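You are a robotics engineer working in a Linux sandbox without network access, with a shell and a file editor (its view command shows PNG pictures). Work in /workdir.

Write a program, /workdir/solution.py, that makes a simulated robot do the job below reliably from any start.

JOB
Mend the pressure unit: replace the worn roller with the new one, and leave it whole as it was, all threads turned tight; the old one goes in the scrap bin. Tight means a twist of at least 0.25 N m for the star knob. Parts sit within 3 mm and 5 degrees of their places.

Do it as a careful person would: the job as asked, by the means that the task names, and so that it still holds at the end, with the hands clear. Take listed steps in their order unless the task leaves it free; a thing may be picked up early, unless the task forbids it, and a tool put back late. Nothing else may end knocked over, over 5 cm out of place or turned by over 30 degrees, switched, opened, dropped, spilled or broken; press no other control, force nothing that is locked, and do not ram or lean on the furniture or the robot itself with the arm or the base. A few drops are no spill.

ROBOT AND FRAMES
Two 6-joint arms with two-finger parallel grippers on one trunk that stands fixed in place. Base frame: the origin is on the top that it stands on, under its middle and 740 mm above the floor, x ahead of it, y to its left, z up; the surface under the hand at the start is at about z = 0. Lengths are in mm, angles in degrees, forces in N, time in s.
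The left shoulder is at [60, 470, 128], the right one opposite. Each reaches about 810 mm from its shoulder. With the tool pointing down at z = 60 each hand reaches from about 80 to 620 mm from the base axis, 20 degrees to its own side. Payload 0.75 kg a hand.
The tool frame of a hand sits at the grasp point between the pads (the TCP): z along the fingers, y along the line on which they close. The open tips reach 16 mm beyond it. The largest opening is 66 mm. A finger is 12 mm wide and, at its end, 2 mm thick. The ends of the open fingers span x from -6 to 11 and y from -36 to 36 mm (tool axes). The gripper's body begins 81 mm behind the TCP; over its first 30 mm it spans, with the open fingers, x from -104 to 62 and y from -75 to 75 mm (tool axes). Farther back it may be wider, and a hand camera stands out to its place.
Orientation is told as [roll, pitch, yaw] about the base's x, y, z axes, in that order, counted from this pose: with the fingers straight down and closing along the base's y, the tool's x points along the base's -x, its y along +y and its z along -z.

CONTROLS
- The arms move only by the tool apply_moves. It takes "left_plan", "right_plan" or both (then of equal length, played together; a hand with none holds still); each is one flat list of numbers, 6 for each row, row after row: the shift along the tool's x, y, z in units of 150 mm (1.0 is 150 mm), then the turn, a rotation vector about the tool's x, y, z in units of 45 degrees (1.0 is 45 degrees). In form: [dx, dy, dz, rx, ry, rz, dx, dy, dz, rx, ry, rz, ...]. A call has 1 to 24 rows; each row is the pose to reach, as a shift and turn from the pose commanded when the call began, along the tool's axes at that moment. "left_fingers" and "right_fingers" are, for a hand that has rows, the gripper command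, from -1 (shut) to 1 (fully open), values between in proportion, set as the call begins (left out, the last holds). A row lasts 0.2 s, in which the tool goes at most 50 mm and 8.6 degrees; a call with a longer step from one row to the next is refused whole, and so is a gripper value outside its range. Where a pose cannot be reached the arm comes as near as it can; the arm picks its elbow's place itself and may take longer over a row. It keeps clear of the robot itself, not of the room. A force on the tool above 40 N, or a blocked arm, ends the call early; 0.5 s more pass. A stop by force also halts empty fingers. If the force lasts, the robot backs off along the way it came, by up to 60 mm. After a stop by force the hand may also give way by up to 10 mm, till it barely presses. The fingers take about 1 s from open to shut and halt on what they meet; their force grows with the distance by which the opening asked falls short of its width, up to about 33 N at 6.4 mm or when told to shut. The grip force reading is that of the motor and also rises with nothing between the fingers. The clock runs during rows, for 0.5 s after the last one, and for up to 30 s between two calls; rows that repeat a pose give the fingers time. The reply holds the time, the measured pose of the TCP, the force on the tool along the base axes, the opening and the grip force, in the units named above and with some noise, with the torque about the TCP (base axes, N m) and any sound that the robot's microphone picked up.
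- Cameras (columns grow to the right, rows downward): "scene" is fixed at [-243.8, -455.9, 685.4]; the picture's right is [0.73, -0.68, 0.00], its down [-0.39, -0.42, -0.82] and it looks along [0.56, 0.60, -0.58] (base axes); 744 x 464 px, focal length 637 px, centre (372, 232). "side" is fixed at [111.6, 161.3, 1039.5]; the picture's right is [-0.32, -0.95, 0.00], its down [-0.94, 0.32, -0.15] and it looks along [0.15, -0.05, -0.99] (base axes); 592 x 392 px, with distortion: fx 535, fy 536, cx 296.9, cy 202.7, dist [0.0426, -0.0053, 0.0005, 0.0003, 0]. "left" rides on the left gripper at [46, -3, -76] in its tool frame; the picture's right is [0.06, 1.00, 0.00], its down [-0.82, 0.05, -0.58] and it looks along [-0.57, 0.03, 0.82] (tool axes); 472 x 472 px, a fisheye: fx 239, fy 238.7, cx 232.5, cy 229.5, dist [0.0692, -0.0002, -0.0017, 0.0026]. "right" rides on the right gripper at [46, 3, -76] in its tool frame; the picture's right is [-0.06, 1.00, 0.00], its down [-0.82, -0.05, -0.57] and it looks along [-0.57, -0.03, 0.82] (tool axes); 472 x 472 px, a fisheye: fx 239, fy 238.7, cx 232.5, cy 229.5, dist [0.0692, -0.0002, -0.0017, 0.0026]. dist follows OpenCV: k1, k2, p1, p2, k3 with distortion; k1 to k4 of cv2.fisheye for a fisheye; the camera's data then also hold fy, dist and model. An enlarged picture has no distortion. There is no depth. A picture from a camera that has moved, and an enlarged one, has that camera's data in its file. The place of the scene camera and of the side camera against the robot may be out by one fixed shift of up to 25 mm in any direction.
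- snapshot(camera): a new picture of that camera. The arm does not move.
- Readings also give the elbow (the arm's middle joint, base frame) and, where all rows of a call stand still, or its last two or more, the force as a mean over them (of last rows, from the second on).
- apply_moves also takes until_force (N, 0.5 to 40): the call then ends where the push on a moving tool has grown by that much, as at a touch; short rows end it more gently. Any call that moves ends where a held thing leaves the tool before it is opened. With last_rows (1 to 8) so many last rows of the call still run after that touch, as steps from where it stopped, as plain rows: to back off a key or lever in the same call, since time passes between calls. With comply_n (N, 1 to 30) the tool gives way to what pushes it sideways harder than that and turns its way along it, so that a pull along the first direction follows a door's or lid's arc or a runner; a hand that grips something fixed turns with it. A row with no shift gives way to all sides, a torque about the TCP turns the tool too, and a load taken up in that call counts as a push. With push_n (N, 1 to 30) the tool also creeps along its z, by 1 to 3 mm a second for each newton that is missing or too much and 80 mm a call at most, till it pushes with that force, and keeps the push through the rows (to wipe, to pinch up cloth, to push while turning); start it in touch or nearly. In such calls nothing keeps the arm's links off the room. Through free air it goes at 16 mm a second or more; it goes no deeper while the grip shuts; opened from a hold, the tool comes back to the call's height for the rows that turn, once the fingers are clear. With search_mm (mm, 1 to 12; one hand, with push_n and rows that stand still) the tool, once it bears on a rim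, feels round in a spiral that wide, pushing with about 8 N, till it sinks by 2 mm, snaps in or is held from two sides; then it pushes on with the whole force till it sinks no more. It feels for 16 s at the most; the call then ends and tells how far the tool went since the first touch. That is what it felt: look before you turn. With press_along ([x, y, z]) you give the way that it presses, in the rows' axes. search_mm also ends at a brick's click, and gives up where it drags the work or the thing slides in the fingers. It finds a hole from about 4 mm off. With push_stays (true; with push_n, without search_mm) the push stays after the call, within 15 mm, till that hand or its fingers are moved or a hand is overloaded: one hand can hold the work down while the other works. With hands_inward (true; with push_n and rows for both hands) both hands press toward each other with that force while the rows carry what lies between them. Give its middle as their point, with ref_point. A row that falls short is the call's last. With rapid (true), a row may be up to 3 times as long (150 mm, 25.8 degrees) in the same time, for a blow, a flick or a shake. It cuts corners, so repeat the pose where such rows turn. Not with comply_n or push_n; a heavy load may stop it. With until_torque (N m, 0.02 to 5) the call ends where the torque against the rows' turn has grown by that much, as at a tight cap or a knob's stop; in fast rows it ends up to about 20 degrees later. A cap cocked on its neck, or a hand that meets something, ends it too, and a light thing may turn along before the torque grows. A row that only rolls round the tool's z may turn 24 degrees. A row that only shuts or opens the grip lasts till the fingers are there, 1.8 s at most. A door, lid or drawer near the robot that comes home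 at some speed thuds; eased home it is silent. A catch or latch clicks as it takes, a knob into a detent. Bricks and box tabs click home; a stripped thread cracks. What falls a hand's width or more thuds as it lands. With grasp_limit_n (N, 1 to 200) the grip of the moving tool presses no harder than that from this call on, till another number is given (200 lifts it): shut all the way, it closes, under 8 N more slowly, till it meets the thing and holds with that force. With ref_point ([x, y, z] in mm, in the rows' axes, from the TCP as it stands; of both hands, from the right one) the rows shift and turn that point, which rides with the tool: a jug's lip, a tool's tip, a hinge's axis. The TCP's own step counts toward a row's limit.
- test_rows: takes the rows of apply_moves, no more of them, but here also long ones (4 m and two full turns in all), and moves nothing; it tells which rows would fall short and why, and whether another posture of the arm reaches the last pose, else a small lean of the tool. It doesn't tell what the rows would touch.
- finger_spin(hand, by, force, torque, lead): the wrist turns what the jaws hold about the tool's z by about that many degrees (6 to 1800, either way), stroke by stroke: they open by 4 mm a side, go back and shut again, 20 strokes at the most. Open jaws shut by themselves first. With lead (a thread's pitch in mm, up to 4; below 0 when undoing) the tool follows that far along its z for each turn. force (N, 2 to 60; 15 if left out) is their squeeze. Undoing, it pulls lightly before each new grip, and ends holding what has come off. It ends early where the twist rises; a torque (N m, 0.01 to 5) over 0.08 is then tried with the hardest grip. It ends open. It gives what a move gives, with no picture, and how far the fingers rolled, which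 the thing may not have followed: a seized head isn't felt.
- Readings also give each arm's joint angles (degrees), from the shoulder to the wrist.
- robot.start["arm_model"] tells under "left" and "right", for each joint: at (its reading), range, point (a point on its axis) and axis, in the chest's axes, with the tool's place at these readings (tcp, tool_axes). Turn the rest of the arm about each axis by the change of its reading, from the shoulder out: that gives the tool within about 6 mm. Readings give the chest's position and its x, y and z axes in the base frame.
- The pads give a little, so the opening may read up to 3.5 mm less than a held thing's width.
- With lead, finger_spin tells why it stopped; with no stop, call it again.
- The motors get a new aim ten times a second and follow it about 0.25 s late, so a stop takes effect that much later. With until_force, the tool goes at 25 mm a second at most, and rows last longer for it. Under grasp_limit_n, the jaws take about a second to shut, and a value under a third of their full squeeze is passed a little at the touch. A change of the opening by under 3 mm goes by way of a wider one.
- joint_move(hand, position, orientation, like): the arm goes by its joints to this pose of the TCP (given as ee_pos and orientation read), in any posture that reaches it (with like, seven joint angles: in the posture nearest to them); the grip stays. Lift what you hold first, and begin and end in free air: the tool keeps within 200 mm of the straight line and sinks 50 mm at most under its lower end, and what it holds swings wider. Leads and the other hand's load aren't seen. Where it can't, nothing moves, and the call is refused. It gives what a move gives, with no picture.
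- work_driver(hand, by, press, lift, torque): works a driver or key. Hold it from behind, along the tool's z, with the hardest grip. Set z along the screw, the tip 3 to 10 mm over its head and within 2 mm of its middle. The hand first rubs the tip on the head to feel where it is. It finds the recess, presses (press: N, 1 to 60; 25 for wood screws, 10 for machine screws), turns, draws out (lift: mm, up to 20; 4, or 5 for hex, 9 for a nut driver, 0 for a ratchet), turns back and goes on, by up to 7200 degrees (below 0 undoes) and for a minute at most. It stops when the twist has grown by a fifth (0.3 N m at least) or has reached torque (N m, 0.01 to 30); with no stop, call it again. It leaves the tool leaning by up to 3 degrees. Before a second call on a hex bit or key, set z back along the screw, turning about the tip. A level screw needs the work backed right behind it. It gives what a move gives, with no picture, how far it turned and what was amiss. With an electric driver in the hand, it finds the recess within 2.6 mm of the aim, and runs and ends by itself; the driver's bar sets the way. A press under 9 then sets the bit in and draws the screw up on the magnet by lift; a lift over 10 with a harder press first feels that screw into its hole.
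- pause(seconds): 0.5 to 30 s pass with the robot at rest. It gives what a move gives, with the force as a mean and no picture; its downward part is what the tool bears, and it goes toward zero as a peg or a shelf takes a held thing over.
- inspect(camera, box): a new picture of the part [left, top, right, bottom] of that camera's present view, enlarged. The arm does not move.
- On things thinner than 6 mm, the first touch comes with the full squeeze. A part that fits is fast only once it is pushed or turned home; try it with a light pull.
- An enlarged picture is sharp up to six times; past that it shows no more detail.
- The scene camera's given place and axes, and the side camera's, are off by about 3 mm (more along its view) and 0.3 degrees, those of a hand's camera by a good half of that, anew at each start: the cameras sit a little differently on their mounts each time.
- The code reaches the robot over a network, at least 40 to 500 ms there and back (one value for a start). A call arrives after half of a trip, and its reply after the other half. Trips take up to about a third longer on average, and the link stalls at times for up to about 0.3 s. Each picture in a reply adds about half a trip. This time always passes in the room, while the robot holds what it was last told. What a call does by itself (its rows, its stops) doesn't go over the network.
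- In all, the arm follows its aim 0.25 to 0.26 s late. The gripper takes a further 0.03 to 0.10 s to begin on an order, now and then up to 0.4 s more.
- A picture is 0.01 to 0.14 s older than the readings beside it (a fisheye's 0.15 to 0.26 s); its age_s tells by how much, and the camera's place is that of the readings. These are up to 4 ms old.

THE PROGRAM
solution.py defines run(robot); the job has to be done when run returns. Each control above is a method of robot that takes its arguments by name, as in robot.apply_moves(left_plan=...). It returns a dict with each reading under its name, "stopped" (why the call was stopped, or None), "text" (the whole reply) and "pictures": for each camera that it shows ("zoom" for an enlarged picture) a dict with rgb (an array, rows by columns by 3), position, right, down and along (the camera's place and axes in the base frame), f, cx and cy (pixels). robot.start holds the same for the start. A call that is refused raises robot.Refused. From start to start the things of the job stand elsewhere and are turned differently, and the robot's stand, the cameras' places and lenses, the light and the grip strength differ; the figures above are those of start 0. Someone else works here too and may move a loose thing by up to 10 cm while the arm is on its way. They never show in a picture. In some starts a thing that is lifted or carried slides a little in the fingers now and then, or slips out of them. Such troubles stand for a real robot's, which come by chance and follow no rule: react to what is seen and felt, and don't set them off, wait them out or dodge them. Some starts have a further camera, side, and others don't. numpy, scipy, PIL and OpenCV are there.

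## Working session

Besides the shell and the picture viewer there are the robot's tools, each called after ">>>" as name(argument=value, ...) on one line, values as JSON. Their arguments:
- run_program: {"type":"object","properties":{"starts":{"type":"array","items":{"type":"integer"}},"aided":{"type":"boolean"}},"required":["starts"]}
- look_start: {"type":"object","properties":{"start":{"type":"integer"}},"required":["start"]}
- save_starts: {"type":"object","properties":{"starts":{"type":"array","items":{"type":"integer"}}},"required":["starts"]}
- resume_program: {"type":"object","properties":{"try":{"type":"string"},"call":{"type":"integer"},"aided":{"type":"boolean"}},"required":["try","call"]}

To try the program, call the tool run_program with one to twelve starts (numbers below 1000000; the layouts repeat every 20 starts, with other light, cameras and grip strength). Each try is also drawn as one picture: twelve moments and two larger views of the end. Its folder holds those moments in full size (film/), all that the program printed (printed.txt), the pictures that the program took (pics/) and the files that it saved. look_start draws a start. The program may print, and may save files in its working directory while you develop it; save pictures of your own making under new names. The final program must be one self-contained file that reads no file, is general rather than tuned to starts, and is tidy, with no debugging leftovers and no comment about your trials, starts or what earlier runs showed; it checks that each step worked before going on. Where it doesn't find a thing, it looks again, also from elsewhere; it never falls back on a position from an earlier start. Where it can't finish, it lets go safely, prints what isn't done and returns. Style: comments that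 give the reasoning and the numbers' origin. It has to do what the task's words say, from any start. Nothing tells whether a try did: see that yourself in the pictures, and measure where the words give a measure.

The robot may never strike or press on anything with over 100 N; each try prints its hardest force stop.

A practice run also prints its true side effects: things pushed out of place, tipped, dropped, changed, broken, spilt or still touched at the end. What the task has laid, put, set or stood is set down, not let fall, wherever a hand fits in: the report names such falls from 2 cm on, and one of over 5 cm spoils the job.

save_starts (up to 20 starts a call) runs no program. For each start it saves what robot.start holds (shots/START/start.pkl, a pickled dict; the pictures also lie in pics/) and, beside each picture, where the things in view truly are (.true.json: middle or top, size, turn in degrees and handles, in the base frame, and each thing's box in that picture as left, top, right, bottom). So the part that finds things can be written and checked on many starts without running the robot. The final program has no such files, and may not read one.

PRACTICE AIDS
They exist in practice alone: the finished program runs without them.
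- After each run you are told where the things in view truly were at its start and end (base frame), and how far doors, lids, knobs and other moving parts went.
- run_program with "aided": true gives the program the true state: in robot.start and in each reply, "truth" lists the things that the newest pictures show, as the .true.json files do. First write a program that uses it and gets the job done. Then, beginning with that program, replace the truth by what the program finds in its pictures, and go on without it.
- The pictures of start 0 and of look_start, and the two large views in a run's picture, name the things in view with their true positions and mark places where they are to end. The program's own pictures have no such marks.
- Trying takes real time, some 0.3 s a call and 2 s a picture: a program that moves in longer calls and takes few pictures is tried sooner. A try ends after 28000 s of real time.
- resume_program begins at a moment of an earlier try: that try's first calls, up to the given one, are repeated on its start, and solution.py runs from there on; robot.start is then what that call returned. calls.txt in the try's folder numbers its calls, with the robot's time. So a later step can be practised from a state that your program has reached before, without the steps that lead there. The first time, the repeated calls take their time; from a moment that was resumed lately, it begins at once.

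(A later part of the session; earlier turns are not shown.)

```bash
cd /workdir && ls src bak dev && wc -l src/*.py && cat src/10_geom.py src/20_view.py
```

```text
bak:
src_1931
src_2000
src_2100
src_2130
src_2300

dev:
a1.py
a2.py
a3.py
a4.py
a5.py
base.py
cam.py
core.py
d2.pkl
dg.py
ds.py
e1.py
e2.py
e3.py
ed.py
hooks.py
inj.py
inj2.py
inj3.py
inj4.py
ka.py
kin.py
lg.py
lv.py
mk.py
pd.py
pg.py
sheet.py
sl.py
st.py
t1.py
t10.py
t2.py
t3.py
t4.py
t5.py
t6.py
t7.py
t8.py
t9.py
tq.py
tr.py
ts.py
vb.py
vf.py
vm.py
vs.py
x1.py
x2.py
x3.py
x4.py
x5.py

src:
10_geom.py
20_view.py
25_parts.py
30_arm.py
40_job.py
  119 src/10_geom.py
  225 src/20_view.py
  242 src/25_parts.py
  333 src/30_arm.py
  757 src/40_job.py
 1676 total
"""Replace the worn roller of the pressure unit.

The unit is a base with two pins and a threaded post. A roller runs on each pin, a bridge plate
lies over the pins, and a star knob on the post clamps it. The knob and the plate are laid on
the table, the rollers are exchanged, and the plate and the knob go back on.

The arms' readings are out by millimetres and degrees, far more than the parts' play. So all is
measured with the hand cameras: the unit's bolt heads tell the arms' errors, and a part's outline
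tells where it lies, or how it sits in the fingers. Lengths are in mm, angles in degrees.
"""
import contextlib
import itertools

import cv2
import numpy as np
from numpy.linalg import inv, norm
from scipy import ndimage
from scipy.optimize import least_squares
from scipy.spatial.transform import Rotation

# The unit's sizes, measured on enlarged pictures. Its frame lies on the table under the post,
# with x toward the roller that is to be replaced.
BASE_HALF, BASE_TOP = np.array([100.0, 48.0]), 24.0
BOLTS, BOLT_D = np.array([[x, y, 27.0] for x in (-87, 87) for y in (-35, 35)]), 11.0
PIN_X, PIN_TOP, PIN_FLAT_D = 45.0, 83.0, 9.0
STUD_TOP, PITCH = 92.0, 1.25        # the stud is an M8
TIGHT = 0.45    # N m: the 0.25 asked for, and five times the noise of the twist's reading
ROLLER_R, ROLLER_H, ROLLER_SEAT = 28.0, 45.0, 28.0
PLATE_HALF, PLATE_SEAT = np.array([64.0, 15.0, 5.0]), 74.0
KNOB_H, KNOB_SEAT = 25.0, 84.0
KNOB_WIDTHS = 36.0, 42.0            # over its flats and over its lobes
BIN_HALF, BIN_FLOOR = np.array([68.5, 76.5, 25.0]), 4.0

# The hand, from the robot's description and its own camera's view of the fingers.
OPEN_GAP = 66.0
WRIST_END = 168.0                   # the last joint goes to 175 either way
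PADS = np.array([3.0, 0.0, 8.0])    # the middle of the pads, in the tool's axes
DOWN = np.diag([-1.0, 1.0, -1.0])   # the tool's axes at orientation [0, 0, 0]
UP = np.array([0.0, 0.0, 1.0])


class Stuck(Exception):
    """A step has failed for good; the text says why."""


class Retry(Exception):
    """Something has slipped, moved or jammed; lost is what has to be found anew before going on."""

    def __init__(self, text, lost=None):
        super().__init__(text)
        self.lost = lost


# ---------------------------------------------------------------- poses (4 x 4)

def turn(vector):
    """Rotation matrix of a rotation vector."""
    return cv2.Rodrigues(np.radians(np.asarray(vector, float)))[0]


def turn_of(matrix):
    """Rotation vector of a rotation matrix or a pose."""
    return Rotation.from_matrix(matrix[:3, :3]).as_rotvec(degrees=True)


def pose(position=(0, 0, 0), axes=np.eye(3)):
    T = np.eye(4)
    T[:3, :3], T[:3, 3] = axes, position
    return T


def turned(x=0.0, y=0.0, z=0.0):
    return pose(axes=turn([x, y, z]))


def upright(xy, z, yaw=0.0):
    return pose([xy[0], xy[1], z], turn([0, 0, yaw]))


def yaw_of(T):
    return np.degrees(np.arctan2(T[1, 0], T[0, 0]))


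def lean_of(T):
    """Angle between a pose's z axis and the vertical, whichever way it points."""
    return np.degrees(np.arccos(np.minimum(np.abs(T[..., 2, 2]), 1)))


def wrap(angle, period=360.0):
    return (angle + period / 2) % period - period / 2


def carry(T, points):
    return np.asarray(points, float) @ T[:3, :3].T + T[:3, 3]


def nudged(T, step):
    """T shifted by step[:3] and turned about its own origin by step[3:], in the outer axes."""
    return pose(T[:3, 3] + step[:3], turn(step[3:]) @ T[:3, :3])


def step_to(A, B):
    """The step for which nudged(A, step) is B."""
    return np.r_[B[:3, 3] - A[:3, 3], turn_of(B[:3, :3] @ A[:3, :3].T)]


def raised(T, height):
    return pose(UP * height) @ T


def unit_vector(v):
    return v / np.maximum(norm(v, axis=-1, keepdims=True), 1e-9)


def ramp(value, zero, one):
    """A soft threshold: 0 at the value zero, 1 at the value one."""
    return np.clip((value - zero) / (one - zero), 0, 1)


# ---------------------------------------------------------------- pictures

class View:
    """A hand camera's picture, with the tool's true pose, the camera's mount on it and the opening."""

    def __init__(self, picture, tool, mount, gap, table=(128.0, 128.0, 128.0)):
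        self.picture, self.tool, self.mount, self.gap = picture, tool, mount, gap
        self.rgb = picture["rgb"].astype(np.float32)
        self.grey = self.rgb.mean(2)
        self.clear = self._clear_of_fingers()
        # Shade changes the light but not the tint: the logarithms of red / green and blue / green.
        soft = cv2.GaussianBlur(self.rgb, (0, 0), 0.8)
        self.tint, table_tint = (np.log((c[..., ::2] + 8) / (c[..., 1:2] + 8)) for c in (soft, np.array(table)))
        self.off_table = self.tint - table_tint
        self.light = soft.mean(2) / np.mean(table)

    @property
    def camera(self):
        return self.tool @ self.mount

    def pixels(self, points):
        """Where points of the room appear (cv2.fisheye's model)."""
        pic, P = self.picture, carry(inv(self.camera), points)
        off_axis = np.maximum(np.hypot(P[..., 0], P[..., 1]), 1e-9)
        angle = np.arctan2(off_axis, P[..., 2])
        scale = angle * np.polyval(np.r_[pic["dist"][3::-1], 1], angle ** 2) / off_axis
        return np.stack([pic["f"] * P[..., 0] * scale + pic["cx"],
                         pic["fy"] * P[..., 1] * scale + pic["cy"]], -1)

    def _clear_of_fingers(self):
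        """1 where the picture shows the room: not the fingers, not the lens's black corners."""
        pic = self.picture
        clear = np.zeros(self.grey.shape, np.uint8)
        cv2.circle(clear, (round(pic["cx"]), round(pic["cy"])), round(1.13 * pic["f"]), 1, -1)      # 60 degrees
        # A finger is a wedge from its tip to its root, on a slide; both are taken a little too large.
        along = np.linspace(0, 1, 12)[:, None, None]
        tip = np.array([[-2, 0, 16], [9, 0, 16], [9, 3, 16], [-2, 3, 16]])
        root = np.array([[-17, 0, -75], [27, 0, -75], [27, 40, -75], [-17, 40, -75]])
        slide = np.array([[x, y, z] for x in (-17, 22) for y in (20, 45, 70) for z in (-42, -75)])
        for side in (-1, 1):
            for body in ((tip + along * (root - tip)).reshape(-1, 3), slide):
                body = (body + [0, self.gap / 2, 0]) * [1, side, 1]
                hull = cv2.convexHull(self.pixels(carry(self.tool, body)).astype(np.float32))
                cv2.fillConvexPoly(clear, hull.round().astype(np.int32), 0)
        return cv2.erode(clear, np.ones((5, 5), np.uint8), borderValue=0).astype(np.float32)

    @staticmethod
    def sample(image, pixels):
        """The image's values at a 2-D array of pixel positions, 0 outside it."""
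        where = np.clip(pixels, -9, 9999).astype(np.float32)
        return cv2.remap(image.astype(np.float32), where, None, cv2.INTER_LINEAR)

    def flat(self, image, grid):
        """The image's values at a grid of room points, and which of them are in view."""
        pixels = self.pixels(grid)
        return self.sample(image, pixels), self.sample(self.clear, pixels) > 0.99

    def across(self, points, ways):
        """Pixels of points on edges that run along ways, and the edges' normals in the picture."""
        at = self.pixels(points)
        tangent = unit_vector(self.pixels(points + 0.1 * ways) - at)
        return at, np.c_[-tangent[:, 1], tangent[:, 0]]


def search_lines(at, normals, reach):
    """Pixel positions across each edge, four to a pixel, up to reach px either way."""
    return at[:, None] + normals[:, None] * np.arange(-reach, reach + 0.01, 0.25)[:, None]


def slope_along(samples):
    """Change for each pixel along search lines, smoothed over about a pixel against the grain."""
    return 4 * ndimage.gaussian_filter1d(samples, 3, axis=1, order=1)


def grid_at(centre, half, z, cell):
    """Points of a level square: rows run along x, columns along y."""
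    half = np.broadcast_to(half, 2)
    x, y = (np.arange(-h, h + cell / 2, cell) + c for h, c in zip(half, centre))
    return np.stack(np.broadcast_arrays(x[:, None], y[None, :], float(z)), -1)


def blobs(mask, least):
    """The mask's patches of at least so many cells, the largest first."""
    labels, count = ndimage.label(mask)
    sizes = np.bincount(labels.ravel(), minlength=count + 1)
    return [labels == i for i in np.argsort(-sizes) if i and sizes[i] >= least]


def hulls(mask, gap):
    """Convex hulls of the mask's patches; those under twice gap cells apart count as one."""
    groups = [np.argwhere(group & mask)[:, ::-1] for group in blobs(ndimage.distance_transform_edt(~mask) <= gap, 1)]
    return [cv2.fillConvexPoly(np.zeros(mask.shape, np.uint8), cv2.convexHull(cells.astype(np.int32)), 1) > 0
            for cells in groups if len(cells)]


# How much each pixel looks like a thing, from 0 to 1. The limits lie between the things' tints,
# with room for the cameras' colour casts of about 0.07.

def red(view):
    return ramp(view.tint[..., 0], 0.3, 0.6) * ramp(view.tint[..., 1], -0.7, -0.4)


def blue(view):
    return ramp(view.tint[..., 1] - view.tint[..., 0], 0.2, 0.5)


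def yellow(view):
    return ramp(view.tint[..., 1], -0.45, -0.8) * ramp(view.tint[..., 0], -0.1, 0.1)


def brown(view):
    """Redder than the table, which a shadow isn't, but neither the new roller's red nor the bin, lit or shaded."""
    redder, yellower = view.off_table[..., 0], -view.tint[..., 1]
    in_bin = np.maximum(ramp(yellower, 0.3, 0.5) * ramp(view.light, 0.3, 0.55), ramp(yellower, 0.7, 1.1))
    return ramp(redder, 0.02, 0.16) * ramp(redder, 0.7, 0.5) * (1 - in_bin)


def black(view):
    """Glossy black: dark and at most as warm as the table that it mirrors, or with a dim, bluer sheen."""
    cooler = view.off_table[..., 1] - view.off_table[..., 0]
    sheen = ramp(cooler, 0.1, 0.25) * ramp(view.light, 1.1, 0.8)
    dark = ramp(np.log(view.light + 0.01), 0.0, -1.4)
    hueless = ramp(cooler, -0.35, 0.1) * ramp(view.tint[..., 0], -0.4, -0.2)     # not blue or green either
    return hueless * np.maximum(dark, sheen)


def brass(view):
    return ramp(view.off_table[..., 1], -0.08, -0.25) * ramp(view.tint[..., 0], -0.1, 0.05)


def black_and_brass(view):
    """The knob with its brass hub, which shows once it has tipped over."""
    head = black(view)
    return ndimage.grey_closing(np.maximum(head, brass(view) * ndimage.maximum_filter(head > 0.7, 25)), 5)


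def table_colour(view):
    """The table's colour as this camera shows it: that of the commonest tint on the table's plane."""
    grid = grid_at((250, 0), (200, 500), 0, 15)
    colours, seen = view.flat(view.rgb, grid)
    tints = view.flat(view.tint, grid)[0][seen]
    alike = norm(tints[:, None] - tints, axis=-1) < 0.05
    return colours[seen][alike[alike.sum(1).argmax()]].mean(0)


def fit_mount(picture, tool, gap):
    """The camera's true place on the hand, from the dark, open fingers' edges in its picture, or None."""
    axes = np.c_[picture["right"], picture["down"], picture["along"]]
    given = inv(tool) @ pose(picture["position"], Rotation.from_matrix(axes).as_matrix())
    # A finger's tip, lower edge and back, from its pad's face: both ends, and how many points to use.
    outline = [((7.4, 0, 16), (-0.6, 0, 16), 8), ((-1.9, 0, 14), (-8.5, 0, -25), 14),
               ((15.9, 16, -20), (8.7, 3, 14), 14)]
    points, ways = [], []
    for side in (-1, 1):
        for a, b, count in outline:
            a, b = ((np.array(end) + [0, gap / 2, 0]) * [1, side, 1] for end in (a, b))
            points += list(np.linspace(a, b, count))
            ways += [side * unit_vector(b - a)] * count
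    points, ways = np.array(points), np.array(ways)
    view = View(picture, pose(), given, gap)
    spread = np.array([3, 3, 3, 0.2, 0.2, 0.2])     # how far the description says the mount may be off
    step = np.zeros(6)
    for reach in (16, 12, 8, 5, 3):
        at, normal = view.across(points, ways)
        line = search_lines(at, normal, reach + 2)
        rise = slope_along(view.sample(view.grey ** (0.5 if reach > 3 else 1), line))[:, 8:-8]
        found = line[np.arange(len(line)), rise.argmax(1) + 8]

        def misses(step):
            view.mount = nudged(given, step)
            return np.r_[((view.pixels(points) - found) * normal).sum(1), 0.4 * step / spread]

        step = least_squares(misses, step, loss="cauchy", f_scale=reach / 5, x_scale=spread).x
        on_edges = np.mean(np.abs(misses(step)) < 1)
    return view.mount if on_edges > 0.7 else None


def find_spot(view, centre, diameter, bright, reach):
    """Pixel of the middle of a dark (or bright) round spot within reach mm of centre, or None."""
    cell = 0.4
    grid = grid_at(centre, reach + diameter, centre[2], cell)
    rgb, seen = view.flat(view.rgb, grid)
    level = np.log(rgb[..., 0] + 15) * (1 if bright else -1)    # red, in which the blue plate is darkest
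    size = round(1.5 * diameter / cell) | 1
    rise = cv2.morphologyEx(level, cv2.MORPH_TOPHAT, np.ones((size, size), np.uint8))
    area = np.pi * (diameter / 2 / cell) ** 2
    best = None
    for blob in blobs((rise > 0.4) & seen, 0.4 * area):
        away = ndimage.distance_transform_edt(~blob) * cell
        ring, core = (away > 0.8) & (away < 2.0), ndimage.binary_erosion(blob, iterations=4)
        if not core.any() or not seen[away < 2].all():
            continue
        # Weigh by the half-way grey, which blur doesn't shift; then ask for a lone, round disc of that size.
        inside, outside = np.median(rgb[core, 0]), np.median(rgb[ring, 0])
        share = (rgb[..., 0] - outside) / (inside - outside + 1e-6)
        weight = np.clip((share - 0.3) / 0.4, 0, 1) * (away < 1.2)
        if not 0.7 < weight.sum() / area < 1.6 or np.mean(share[ring] > 0.5) > 0.03:
            continue
        axes = np.linalg.eigvalsh(np.cov(grid[..., :2].reshape(-1, 2).T, aweights=weight.ravel()))
        middle = np.average(grid.reshape(-1, 3), 0, weight.ravel())
        solid = weight.sum() * cell ** 2 / (4 * np.pi * np.sqrt(axes.prod()))
        off = norm(middle - centre)
        if axes[1] < 2 * axes[0] and solid > 0.93 and off < reach and (best is None or off < best[0]):
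            best = off, middle
    return None if best is None else view.pixels(best[1])


def guess_units(view):
    """Rough poses of the assembled unit, from the plate's blue halves; the darker roller is the worn one."""
    cell = 2.0
    grid = grid_at(view.camera[:2, 3], 330, KNOB_SEAT, cell)
    likeness, seen = view.flat(blue(view), grid)
    halves = blobs((likeness > 0.7) & seen, 400 / cell ** 2)[:6]
    guesses = []
    for a, b in itertools.combinations_with_replacement(halves, 2):
        middle, sides, angle = cv2.minAreaRect(grid[a | b][:, :2].astype(np.float32))
        if 110 < max(sides) < 150 and 22 < min(sides) < 45:
            yaw = angle + 90 * (sides[0] < sides[1])
            rims = [[[s * PIN_X + x, y, ROLLER_SEAT + ROLLER_H] for x in (-6, 0, 6) for y in (-22, 22)]
                    for s in (1, -1)]
            ahead, behind = view.flat(view.rgb, carry(upright(middle, 0, yaw), rims))[0].mean((1, 2))
            guesses.append(upright(middle, 0, yaw if ahead < behind else yaw + 180))
    return guesses
```

```bash
cd /workdir && cat src/25_parts.py
```

```text
# ---------------------------------------------------------------- parts

# A true outline has 0.7 to 1 of its length on edges, a wrong one mostly under a half.
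GOOD_FIT, SURE_FIT = 0.6, 0.8
ON_TABLE = np.array([15, 15, 3, 1.5, 1.5, 20.0])    # how far a standing part may be from a guess
ON_PIN = np.array([5, 5, 4, 3, 3, 15.0])            # one on its pin
ON_STUD = np.array([4, 4, 2, 1, 1, 10.0])           # the knob between two strokes
IN_HAND = np.array([5, 1, 6, 2, 8, 4.0])            # and a held one, in the tool's axes


def lathe(profile, count=72):
    """Rings of a round body from (radius, height of its six lobes, z), bottom to top."""
    angle = np.linspace(0, 2 * np.pi, count, endpoint=False)[:, None]
    return np.array([(r + lobe * np.cos(6 * angle)) * np.c_[np.cos(angle), np.sin(angle), 0 * angle] + UP * z
                     for r, lobe, z in profile])


def block(half):
    """Rings of a box, with a point every 3 mm or so."""
    corners = np.array([[1, -1, 0], [1, 1, 0], [-1, 1, 0], [-1, -1, 0], [1, -1, 0]]) * half
    ring = np.concatenate([np.linspace(a, b, round(norm(b - a) / 3), endpoint=False)
                           for a, b in zip(corners, corners[1:])])
    return np.array([ring * scale + UP * z * half[2] for scale, z in ((0, -1), (1, -1), (1, 0), (1, 1), (0, 1))])


def clearance(rings, T, points):
    """How far points are outside a box or a round body at pose T, at least."""
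    local = np.abs(carry(inv(T), points))
    return np.maximum((local - np.abs(rings).max((0, 1))).max(-1),
                      norm(local[..., :2], axis=-1) - norm(rings[..., :2], axis=-1).max())


class Part:
    """A loose thing, and where it was seen last. Its frame lies in its middle, z along its bore.

    twins are the turns that leave it looking the same, rests the poses in which it can lie on the
    table (the proper one first), grip the tool's place on it, and width what the fingers then hold.
    """

    def __init__(self, name, rings, colour, twins, rests, grip=(0, 0, 0), width=0.0):
        self.name, self.rings, self.colour, self.width = name, rings, colour, width
        self.twins, self.rests, self.grip = np.array(twins), rests, turned(z=180) @ pose(grip, DOWN)
        self.opening = min(np.max(width) + 12, OPEN_GAP)    # to take it: the arm's scatter, and no more room
        self.tipped_colour, self.pose = colour, None
        after = np.roll(rings, -1, 1)
        self.faces = np.stack([rings[:-1], after[:-1], after[1:], rings[1:]], 2)
        self.normals = np.cross(after[1:] - rings[:-1], rings[1:] - after[:-1])
        self.radius = norm(rings[..., :2], axis=-1).max()

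    def twin_near(self, T, other):
        """Of the poses that look like T, the one turned most like other."""
        twins = T @ self.twins
        return twins[(twins[:, :3, :3] * other[:3, :3]).sum((1, 2)).argmax()]

    def facing(self, view, T):
        eye = carry(inv(T), view.camera[:3, 3])
        return ((eye - self.faces.mean(2)) * self.normals).sum(-1) > 0

    def cover(self, view, T):
        """The pixels that the part covers at pose T."""
        mask = np.zeros(view.grey.shape, np.uint8)
        for face in (16 * view.pixels(carry(T, self.faces[self.facing(view, T)]))).round().astype(np.int32):
            cv2.fillConvexPoly(mask, face, 1, shift=4)
        return mask

    def outline(self, view, T):
        """Points of the part on its outline, their outward normals in the picture, and the share in view.

        An edge is on the outline if just one of its two faces is turned to the camera
        and no other piece of the part lies behind it.
        """
        front, rings = self.facing(view, T).astype(int), self.rings
        points, ways = [], []
        for a, b, sign in ((rings[1:-1], np.roll(rings, -1, 1)[1:-1], front[1:] - front[:-1]),
                           (rings[:-1], rings[1:], np.roll(front, 1, 1) - front)):
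            points.append((a + b)[sign != 0] / 2)
            ways.append((unit_vector(b - a) * sign[..., None])[sign != 0])
        points, ways = np.concatenate(points), np.concatenate(ways)
        at, normals = view.across(carry(T, points), ways @ T[:3, :3].T)
        outer = view.sample(self.cover(view, T), (at + 2.5 * normals)[None])[0] < 0.5
        keep = outer & (view.sample(view.clear, at[None])[0] > 0.99)
        return points[keep], normals[keep], keep.sum() / max(outer.sum(), 1)

    def fit(self, view, guess, spread, frame=None, reach=10):
        """Move the outline onto the part's edges, which lie within reach px in the picture.

        spread tells how far the guess may be off, along and about the axes of frame.
        Gives the pose and the share of the outline in view that lies within a pixel of such an edge.
        """
        frame = pose(guess[:3, 3]) if frame is None else frame
        likeness, colour = (self.tipped_colour if guess[2, 2] < 0.85 else self.colour)(view), np.sqrt(view.rgb)

        def posed(z):
            return frame @ nudged(pose(), z * spread) @ inv(frame) @ guess

        z, share = np.zeros(6), 0.0
        for reach in (reach, reach, reach / 2, 3, 2):
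            points, normals, in_view = self.outline(view, posed(z))
            if in_view < 0.25:
                return guess, 0.0
            # The steepest change of colour places an edge; it counts if the part's own colour
            # lies 2 px (9 samples) inside it and not outside.
            line = search_lines(view.pixels(carry(posed(z), points)), normals, reach + 3)
            steep = norm(slope_along(view.sample(colour, line)), axis=-1) * view.sample(view.clear, line)
            like = ndimage.uniform_filter1d(view.sample(likeness, line), 5, axis=1)
            score = steep[:, 12:-12] * (like[:, 3:-21] - like[:, 21:-3])
            used = score.max(1) > 0.08
            found = line[np.arange(len(line)), score.argmax(1) + 12][used]

            def misses(z):
                off = ((view.pixels(carry(posed(z), points[used])) - found) * normals[used]).sum(1)
                return np.r_[off / (1 + (3 * off / reach) ** 2) ** 0.4, 2 * z]     # strays count little

            fit = least_squares(misses, z, method="lm", xtol=1e-3)
            z, share = fit.x, np.sum(np.abs(fit.fun[:-6]) < 0.63) / len(points)
        return posed(z), share

    def shows_underside(self, view, T):
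        """Whether the knob's brass hub, a fifth of its outline's area, shows where its black top should be."""
        return self.tipped_colour is not self.colour and brass(view)[self.cover(view, T) > 0].mean() > 0.1

    def search(self, view, others, ground, centre, half):
        """The best (score, pose) of the part, however it lies on a level square in this view, or (0, None).

        others marks the pixels of other parts, ground those of bare surfaces. Patches of its colour and
        size are compared with its outline in each pose of rest. The drawings on the leaflet fail this:
        cast onto the table, they have another size and shape.
        """
        rests = [raised(rest, centre[2]) for rest in self.rests]
        # On the unit it may lean on a bolt or a pin, or hang over an edge, the more the longer it is.
        spread = np.r_[15, 15, 8, np.abs(self.rings).max((0, 1))[1::-1] / 3, 20] if centre[2] else ON_TABLE
        cell, level = 2.0, rests[0][2, 3]
        grid = grid_at(centre, half, level, cell)
        likeness, seen = view.flat(self.tipped_colour(view) * (others == 0), grid)
        bare = view.flat(ground, grid)[0]
        area = cv2.contourArea(self.rings[len(self.rings) // 2, :, :2].astype(np.float32)) / cell ** 2
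        seen &= norm(grid - view.camera[:3, 3], axis=-1) < 2 * (view.camera[2, 3] - level)      # rays over 30 degrees
        mask = ndimage.binary_opening((likeness > 0.5) & seen)      # without the thin fringes of other things
        found = [(0.0, None)]
        for blob in [blob for blob in hulls(mask, 5) if 0.5 * area < blob.sum() < 4 * area][:8]:
            middle, around = grid[blob].mean(0), ndimage.distance_transform_edt(~blob) * cell
            if likeness[blob].mean() < 0.3 or bare[(around > 6) & (around < 16)].mean() < 0.25:
                continue
            near = np.ix_((around < 40).any(1), (around < 40).any(0))
            for rest in rests:
                guesses = []
                for yaw in range(0, 360, 15):
                    guess = upright(middle, 0, yaw) @ rest
                    if any(np.allclose(self.twin_near(guess, T)[:3, :3], T[:3, :3], atol=0.01) for _, T in guesses):
                        continue
                    for _ in range(2):
                        cover = (view.flat(self.cover(view, guess), grid[near])[0] > 0.5) & seen[near]
                        guess = pose(middle - grid[near][cover].mean(0)) @ guess if cover.any() else guess
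                    guesses.append(((cover & blob[near]).sum() / (cover | blob[near]).sum(), guess))
                for overlap, guess in sorted(guesses, key=lambda pair: -pair[0])[:3]:
                    T, share = self.fit(view, guess, spread) if overlap > 0.6 else (guess, 0)
                    # A wrong height counts against it, and so does a short outline, which fits much.
                    share -= 0.06 * abs(T[2, 3] - rest[2, 3]) / spread[2] + 0.4 * max(0.8 - self.outline(view, T)[2], 0)
                    if share > GOOD_FIT and rest is not rests[0]:   # from afar the poses look alike, so doubt these
                        found.append((share - norm(middle - view.camera[:3, 3]) / 1200, T))
                    elif share > GOOD_FIT and not self.shows_underside(view, T):
                        found.append((share, T))
        return max(found, key=lambda pair: pair[0])


def make_parts():
    """Knob, plate, worn roller, new roller and bin; the shapes are fitted to close pictures."""
    def spins(step):
        return [turned(z=angle) for angle in range(0, 360, step)]

    def either_end(twins):
        return twins + [twin @ turned(x=180) for twin in twins]

    # The knob is held on the wrist's axis, its tips 4.5 mm above the hub's end. Tipped over, it lies
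    # on its hub and two lobes (50 degrees), on its rim or on its top.
    star = [(0, 0, -12.5), (9, 0, -12.5), (9, 0, -2.7), (18, 2, -2.7), (18.9, 2.05, -1.7),
            (18.9, 2.05, 4), (18.9, 2.05, 10), (17, 2, 12), (0, 0, 12.5)]
    rests = [raised(turned(x=tip), z) for tip, z in ((0, 12.5), (50, 15), (90, 18.2), (180, 12.5))]
    knob = Part("star knob", lathe(star), black, spins(60), rests, (0, 0, 8), KNOB_WIDTHS)
    knob.tipped_colour = black_and_brass
    # On the plate the tips (16 mm past the TCP) stay 1.5 mm above its underside, so that it can be laid down.
    plate = Part("bridge plate", block(PLATE_HALF), blue, either_end(spins(180)),
                 [raised(pose(), 5), raised(turned(x=90), 15)], (PADS[0], 0, 12.5), 2 * PLATE_HALF[1])
    tyre = lathe([(0, 0, -22.5), (26.5, 0, -21.5), *((ROLLER_R, 0, z) for z in range(-20, 21, 5)),
                  (26.5, 0, 21.5), (0, 0, 22.5)])
    rests = [raised(pose(), ROLLER_H / 2), raised(turned(x=90), ROLLER_R)]
    worn, new = (Part(name, tyre, colour, either_end(spins(5)), rests, (PADS[0], 0, 6), 2 * ROLLER_R)
                 for name, colour in (("worn roller", brown), ("new roller", red)))
    return knob, plate, worn, new, Part("scrap bin", block(BIN_HALF), yellow, spins(180), [raised(pose(), 25)])


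class Table:
    """How high things may stand on the table: where a camera sees bare table, its ray is free."""

    CELL = 5.0
    LEVELS = (200, 150, 110, 90, 70, 50, 30, 15, 0)

    def __init__(self):
        self.grid = grid_at((300, 0), (450, 600), 0, self.CELL)
        self.seen = np.full(self.grid.shape[:2], 300.0)     # what is unseen may be as tall as the leaflet

    def cells(self, points):
        index = np.rint((points[..., :2] - self.grid[0, 0, :2]) / self.CELL).astype(int)
        return tuple(np.clip(index[..., k], 0, self.seen.shape[k] - 1) for k in (0, 1))

    def distance(self, point):
        return norm(self.grid[..., :2] - point[:2], axis=-1)

    @staticmethod
    def bare(view):
        """Wide stretches of the table's colour; the leaflet's drawings hold small ones."""
        like = (norm(view.off_table, axis=-1) < 0.09) & (view.light > 0.5) & (view.light < 1.6)
        like = cv2.morphologyEx(cv2.medianBlur(like.astype(np.uint8), 5), cv2.MORPH_OPEN, np.ones((7, 7), np.uint8))
        return sum(blobs(like, 9000), np.zeros(like.shape))

    def add(self, view):
        bare, eye = self.bare(view), view.camera[:3, 3]
        for level in self.LEVELS:
            free, seen = view.flat(bare, self.grid + UP * level)
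            steep = self.distance(eye) < 1.7 * (eye[2] - level)     # flatter rays than 30 degrees are vague
            self.seen[(free > 0.99) & seen & steep & (self.seen > level)] = level

    def footprint(self, points):
        mask = np.zeros(self.seen.shape, np.uint8)
        hull = cv2.convexHull(np.stack(self.cells(points.reshape(-1, 3))[::-1], -1).astype(np.int32))
        return cv2.fillConvexPoly(mask, hull, 1) > 0

    def other_heights(self, solids):
        """The heights seen, less the known solids (point sets) and the 15 mm that they hide around them."""
        return self.seen * ~ndimage.binary_dilation(sum(map(self.footprint, solids)), iterations=3)

    def heights(self, solids):
        """The heights seen, with the known solids put in."""
        heights = self.seen.copy()
        for points in solids:
            near = ndimage.binary_dilation(self.footprint(points), iterations=2)
            heights[near] = np.minimum(heights[near], points[..., 2].max())
        for points in solids:
            heights = np.maximum(heights, self.footprint(points) * points[..., 2].max())
        return heights
```

```bash
cd /workdir && cat src/30_arm.py
```

```text
# ---------------------------------------------------------------- arms

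JOINTS = [0, 1, 3, 4, 5, 6]     # of the seven angles told, the third is a dummy
REACH = 570.0   # shoulder to wrist, of 606: with a straighter elbow its friction alone reads as 40 N
# How far each joint's command has to lead its goal, running down and up: friction and sag over stiffness.
# These are means over many postures; they are adjusted while moving, by LEAD_RANGE at most.
LEADS = np.array([[-0.22, -2.1, -0.9, -0.25, -0.3, -0.3], [0.22, -0.2, 0.05, 0.25, 0.3, 0.3]])
LEAD_RANGE = np.array([0.4, 1.5, 0.8, 0.6, 0.6, 0.6])


class Arm:
    """One arm, moved in true coordinates.

    Three poses are kept apart: aim is what was commanded, read what the motors tell, and tool where
    the hand truly is. The soft joints stop short of their aim, so each command leads its goal.
    """

    def __init__(self, robot, side):
        self.robot, self.side = robot, side
        model = robot.start["arm_model"][side]
        chest = np.array(robot.start["chest position"], float)
        self.zero = np.array(model["at"])[JOINTS]
        self.limits = np.array(model["range"])[JOINTS]
        self.pivots = np.array(model["point"])[JOINTS] + chest
        self.axes = unit_vector(np.array(model["axis"])[JOINTS])
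        self.rest = pose(model["tcp"] + chest, Rotation.from_matrix(np.array(model["tool_axes"]).T).as_matrix())
        self.shoulder = self.pivots[1]
        self.wrist = np.r_[carry(inv(self.rest), self.pivots[4]), 1]
        self.error = np.zeros(9)            # true less read: six joint angles and a shift
        self.leads = {None: LEADS}          # apart for each load
        self.q = self.zero
        self.take(robot.start)
        self.aim = self.read
        self.mount = self.table_colour = None
        self.part = self.held = None        # what it holds, and that part's pose in the tool's frame
        self.drag = {1: -8.0, -1: 5.0}      # the vertical force read in free air, going up and going down
        self.knocks = 0

    def chain(self, q):
        """The tool's pose at joint angles q, and its Jacobian (mm and degrees for a degree)."""
        T, pivots, axes = pose(), [], []
        for pivot, axis, angle in zip(self.pivots, self.axes, q - self.zero):
            pivots.append(carry(T, pivot))
            axes.append(T[:3, :3] @ axis)
            R = turn(axis * angle)
            T = T @ pose(pivot - R @ pivot, R)
        T = T @ self.rest
        return T, np.c_[np.radians(np.cross(axes, T[:3, 3] - pivots)), axes].T

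    def solve(self, T, q):
        """The joint angles near q at which the model gives pose T, by damped Newton steps."""
        for _ in range(40):
            now, jacobian = self.chain(q)
            miss = step_to(now, T)
            if norm(miss) < 0.005:
                break
            change = np.linalg.solve(jacobian.T @ jacobian + 1e-3 * np.eye(6), jacobian.T @ miss)
            q = q + change * min(1, 20 / np.abs(change).max())
        return q

    def true_pose(self, error, q):
        return pose(error[6:]) @ self.chain(q + error[:6])[0]

    @property
    def tool(self):
        return self.true_pose(self.error, self.q)

    def angles_for(self, T, near):
        """What the joints read when the tool truly is at T."""
        return self.solve(pose(-self.error[6:]) @ T, near + self.error[:6]) - self.error[:6]

    def take(self, reply):
        """Note a reply's readings. The pose is told more finely than the angles, so they are solved from it."""
        def get(name):
            return reply[f"{self.side}_{name}"]

        axes = Rotation.from_euler("xyz", get("orientation"), degrees=True).as_matrix() @ DOWN
        self.read, self.angles = pose(get("ee_pos"), axes), np.array(get("joint angles"), float)
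        self.q = self.solve(self.read, self.angles[JOINTS])
        self.gap, self.force, self.twist = get("finger_gap"), get("contact_force"), get("wrist_torque")[2]

    def reset_aim(self):
        """Rows count from the commanded pose, which is never told: an absolute move makes it known."""
        aim = self.chain(self.q + self.lead(self.q).mean(0))[0]
        orientation = Rotation.from_matrix(aim[:3, :3] @ DOWN).as_euler("xyz", degrees=True)
        with contextlib.suppress(self.robot.Refused):       # then the leads take up the difference
            self.take(self.robot.joint_move(hand=self.side, position=aim[:3, 3].tolist(),
                                            orientation=orientation.tolist(), like=self.angles.tolist()))
            self.aim = aim

    def send(self, aims, gap=None):
        """Command a series of poses; raises Retry if the robot stops them or the load is lost."""
        options = {} if gap is None else {self.side + "_fingers": 2 * gap / OPEN_GAP - 1}
        short = []
        for a, b in zip([self.aim, *aims], aims):       # a row may go 50 mm and turn 8.6 degrees, or roll 24
            step = step_to(a, b)
            rolls = norm(np.cross(step[3:], a[:3, 2])) < 0.05 and norm(step[:3]) < 0.15
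            count = int(max(norm(step[:3]) / 48, norm(step[3:]) / (23 if rolls else 8.3))) + 1
            short += [nudged(a, step * (i + 1) / count) for i in range(count)]
        for first in range(0, len(short), 24):
            batch = short[first:first + 24]
            rows = [np.r_[row[:3, 3] / 150, turn_of(row) / 45] for row in inv(self.aim) @ batch]
            reply = self.robot.apply_moves(**{self.side + "_plan": np.ravel(rows).tolist()}, **options)
            self.take(reply)
            self.aim = self.read if reply["stopped"] else batch[-1]     # a stop commands the measured pose
            if self.part and not self.holds(self.part):
                raise Retry(f"the {self.part.name} has slipped out")
            if reply["stopped"]:
                self.knocks += "left the tool" not in reply["stopped"]      # it must not keep running into things
                raise (Retry if self.knocks < 4 else Stuck)(f"a move was stopped ({reply['stopped']})")

    def holds(self, part):
        """Whether the opening is the part's width, less the 3.5 mm by which the pads may give."""
        return np.min(part.width) - 5 < self.gap < np.max(part.width) + 2

    def lead(self, q):
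        """The leads at joint angles q: the shoulder's grow by a degree for 170 or 500 mm of reach."""
        lead = self.leads.setdefault(self.part, self.leads[None]).copy()
        lead[:, 1] -= (norm(self.chain(q)[0][:2, 3] - self.shoulder[:2]) - 420) / np.array([170, 500])
        return lead

    def play(self, path, ways, hold=2, gain=0.0):
        """Run through joint angles; ways tells for each row which way each joint runs (-1, 0, 1).

        The last row is held for hold more, and gain times what it then falls short is learnt.
        """
        aims = [self.chain(q + (self.lead(q) * [1 - way, 1 + way]).mean(0))[0] for q, way in zip(path, ways)]
        self.send(aims + aims[-1:] * hold)
        way = ways[-1]      # sag shifts both leads, so the other way's gets half of the lesson
        lesson = gain * np.clip(path[-1] - self.q, -0.8, 0.8) * np.abs(way) * [3 - way, 3 + way] / 4
        self.leads[self.part] = np.clip(self.leads[self.part] + lesson, LEADS - LEAD_RANGE, LEADS + LEAD_RANGE)

    def stretch(self, poses):
        """Distance from the shoulder to the wrist at these tool poses."""
        return norm((poses @ self.wrist)[..., :3] - self.shoulder, axis=-1)

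    def bearing(self, point):
        return np.degrees(np.arctan2(*(point[:2] - self.shoulder[:2])[::-1]))

    def posture(self, T):
        """The joint angles for a pose, elbow up, or None if it is near a joint's end."""
        bearing = self.bearing(T[:3, 3])
        q = self.angles_for(T, np.array([-bearing, 25, 80, 0, 70, wrap(yaw_of(T) + 180 - bearing)]))
        q[5] = wrap(q[5])
        inside = (q > self.limits[:, 0] + 5).all() and (q < self.limits[:, 1] - 5).all()
        return q if inside and q[4] > 15 and self.stretch(T) < REACH + 15 else None

    def move(self, goal, pace=30.0, gain=0.4):
        """Go straight to a pose, pace mm a row."""
        start, end = self.tool, self.posture(goal)
        if end is None:
            end = self.angles_for(goal, self.q)
        # The last joint can't pass its end, so its turn is kept apart from the shortest way round.
        roll = np.eye(6)[5] * (end - self.q)
        step = step_to(start, self.true_pose(self.error, end - roll))
        count = int(np.ceil(max(norm(step[:3]) / pace, (norm(step[3:] - start[:3, 2] * roll[5])) / 7.0, 1)))
        path, ways, q, way, last = [], [], self.q, np.zeros(6), self.q
        for share in [*np.arange(1, count) / count, 1 - 0.3 / count, 1][count == 1:]:     # the last row is gentle
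            q = self.angles_for(nudged(start, step * share), q)
            path.append(q + roll * share)
            moved = np.abs(path[-1] - last) > 0.08
            way, last = np.where(moved, np.sign(path[-1] - last), way), np.where(moved, path[-1], last)
            ways.append(way)
        self.play(path, ways, gain=gain)
        if abs(step[2]) > 8 + 3 * norm(step[:2]):
            self.drag[np.sign(step[2])] = np.clip(self.force[2], -12, 6)    # more than that is no friction

    def push(self, goal, step, force):
        """Go up or down to a pose in short steps. True if something resists by more than force N.

        Each step starts from where the tool is, so that it stays on its line however far it trails.
        Against a stop the arm is a spring of about 4 N/mm: a step of 2 mm adds 8 N.
        """
        way, leads = np.sign(goal[2, 3] - self.tool[2, 3]), dict(self.leads)
        for _ in range(8 + int(3 * abs(goal[2, 3] - self.tool[2, 3]) / step)):
            left = way * (goal[2, 3] - self.tool[2, 3])
            if left < step / 2:
                return False
            self.move(raised(goal, way * (step - left)), gain=np.array([0.2, 0.8, 0.3, 0.2, 0.2, 0.2]))
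            if way * (self.drag[way] - self.force[2]) > force:
                break
        if way > 0:     # what a blocked pull has taught would turn the next one into a jerk
            self.leads = leads
        return True

    def rub(self):
        """Rub to and fro, pressing lightly. True if the load sinks: its bore has found the pin."""
        start = self.tool
        for k, radius in enumerate(np.linspace(0.7, 1.6, 8)):       # a growing star, as wide as the arm scatters
            self.move(pose(turn([0, 0, 144 * k]) @ [radius, 0, -1.5]) @ start, gain=0)
            if self.tool[2, 3] < start[2, 3] - 1.5:
                return True
        return False

    def roll(self, angle, rise=0.0):
        """Turn the last joint alone, which keeps the tool on its axis; the shoulder adds the rise."""
        change = np.array([0, rise / self.chain(self.q)[1][2, 1], 0, 0, 0, angle])
        shares = np.linspace(0, 1, int(np.ceil(abs(angle) / 20)) + 1)
        self.play([self.q + change * share for share in shares], [np.sign(change)] * len(shares))

    def relax(self):
        """Stop pressing on whatever the hand touches."""
        self.play([self.q], [np.zeros(6)], 0)

    def settle(self, goal, point=pose(), within=(0.7, 0.7, 1.5, 0.7, 0.7, 0.7), tries=12):
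        """Bring a frame that rides on the tool (point) to a pose, as near as within tells for each axis.

        A joint that is set moving sticks again somewhere near its goal, so each correction
        uses only the joints that mend more than they scatter.
        """
        within = np.array(within)
        scatter = np.array([0.08, 0.12, 0.18, 0.18, 0.2, 0.15])     # degrees, a part of each joint's friction band
        for _ in range(tries):
            now = self.tool @ point
            miss = step_to(now, goal) / within
            if max(norm(miss[:2]), *np.abs(miss[2:])) < 1:
                return True
            if np.abs(miss * within).max() > 5:
                self.move(goal @ inv(point), pace=8)
                continue
            jacobian = np.array([step_to(now, self.true_pose(self.error, self.q + 0.01 * np.eye(6)[j]) @ point)
                                 for j in range(6)]).T * 100 / within[:, None]
            best = None
            for used in itertools.product((0, 1), repeat=6):
                if any(used):
                    change = np.linalg.lstsq(jacobian * used, miss, rcond=None)[0] * used
                    cost = norm(jacobian @ change - miss) ** 2 + 0.3 * norm(jacobian * used * scatter) ** 2
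                    if best is None or cost < best[0]:
                        best = cost, change
            self.play([self.q + best[1]], [np.sign(best[1])], hold=1, gain=0.3)
        return False

    def fingers(self, gap):
        self.send([self.aim] * 2, gap)

    def picture(self):
        return self.robot.snapshot(camera=self.side)["pictures"][self.side]

    def look(self):
        return View(self.picture(), self.tool, self.mount, self.gap, self.table_colour)


class Survey:
    """Kalman filter over the unit's place (x, y, yaw) and both arms' reading errors.

    It is fed with the unit's marks as the hand cameras see them: four bolt heads and two pin ends.
    """

    def __init__(self, arms):
        self.arms = arms
        self.place = np.zeros(3)
        self.cov = np.zeros((21, 21))
        for arm in arms:        # by the description, a hand is some millimetres and 2 to 6 degrees off
            part = self.part(arm)
            self.cov[part, part] = self.spread(arm, 5.0, 3.0) + np.diag([0.1] * 6 + [1.5] * 3) ** 2
        self.seen_from = {}

    def part(self, arm):
        """Where this arm's errors are in the filter's state."""
        first = 3 + 9 * self.arms.index(arm)
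        return slice(first, first + 9)

    @staticmethod
    def spread(arm, mm, degrees):
        """Covariance of joint errors that put the tool off by about so much."""
        jacobian = arm.chain(arm.q)[1] / np.repeat([mm, degrees], 3)[:, None]
        cov = np.zeros((9, 9))
        cov[:6, :6] = inv(jacobian.T @ jacobian + np.eye(6) / (2 * degrees) ** 2)
        return cov

    @property
    def unit(self):
        return upright(self.place[:2], 0, self.place[2])

    def find_unit(self, arm, view, guesses):
        """Try rough poses of the unit, whose place is taken as unknown. True if one shows four marks."""
        for guess in guesses:
            before = self.place
            self.place = np.r_[guess[:2, 3], yaw_of(guess)]
            self.cov[:3], self.cov[:, :3] = 0, 0
            self.cov[:3, :3] = np.diag([100.0, 100.0, 30.0]) ** 2
            if self.update(arm, view, pins=True, reach=14, least=4):
                return True
            self.place = before
        return False

    def lock(self, arm, view):
        """Update from a view of the assembled unit by a hand that may lean 9 degrees from its reading."""
        for tilt in sorted(itertools.product(range(-9, 10, 3), repeat=2), key=norm):
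            view.tool = arm.tool @ turned(*tilt)
            if self.update(arm, view, pins=True, reach=14, least=4):
                return True
        return False

    def update(self, arm, view, pins, reach, least, loose=False):
        """Use the marks found within reach mm of where they should be. False unless least of them agree."""
        marks = [(bolt, BOLT_D, False) for bolt in BOLTS]
        if pins:
            marks += [(np.array([x, 0, PIN_TOP]), PIN_FLAT_D, True) for x in (-PIN_X, PIN_X)]
        found = [(mark, find_spot(view, carry(self.unit, mark), size, bright, reach)) for mark, size, bright in marks]
        found = [pair for pair in found if pair[1] is not None]
        part = self.part(arm)
        cov = self.cov.copy()
        if loose:       # the unit only stands on the table, and a hand may have shifted it
            cov[:3, :3] += np.diag([3.0, 3.0, 2.0]) ** 2
        travel = norm(arm.q - self.seen_from.get(arm.side, arm.q))      # the errors change with the posture
        cov[part, part] += self.spread(arm, 0.3, 0.05) * min(1 + travel / 5, 10)
        before = np.r_[self.place, self.arms[0].error, self.arms[1].error]
        root = np.linalg.cholesky(cov + 1e-9 * np.eye(21))
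        while len(found) >= least:
            points, pixels = (np.array(column) for column in zip(*found))

            def misses(z):
                state = before + root @ z
                view.tool = arm.true_pose(state[part], arm.q)
                expected = view.pixels(carry(upright(state[:2], 0, state[2]), points))
                return np.r_[(expected - pixels).ravel() / 0.3, z]      # a spot's middle is good to 0.3 px

            fit = least_squares(misses, np.zeros(21), method="lm")
            off = norm(fit.fun[:-21].reshape(-1, 2), axis=1)
            if off.max() < 4 and norm(fit.x) < 8:       # in standard deviations; else the worst mark is false
                state = before + root @ fit.x
                self.cov = root @ inv(fit.jac.T @ fit.jac) @ root.T
                self.place = state[:3]
                for each in self.arms:
                    each.error = state[self.part(each)]
                self.seen_from[arm.side], view.tool = arm.q, arm.tool
                return True
            found.pop(int(off.argmax()))
        view.tool = arm.tool
        return False
```

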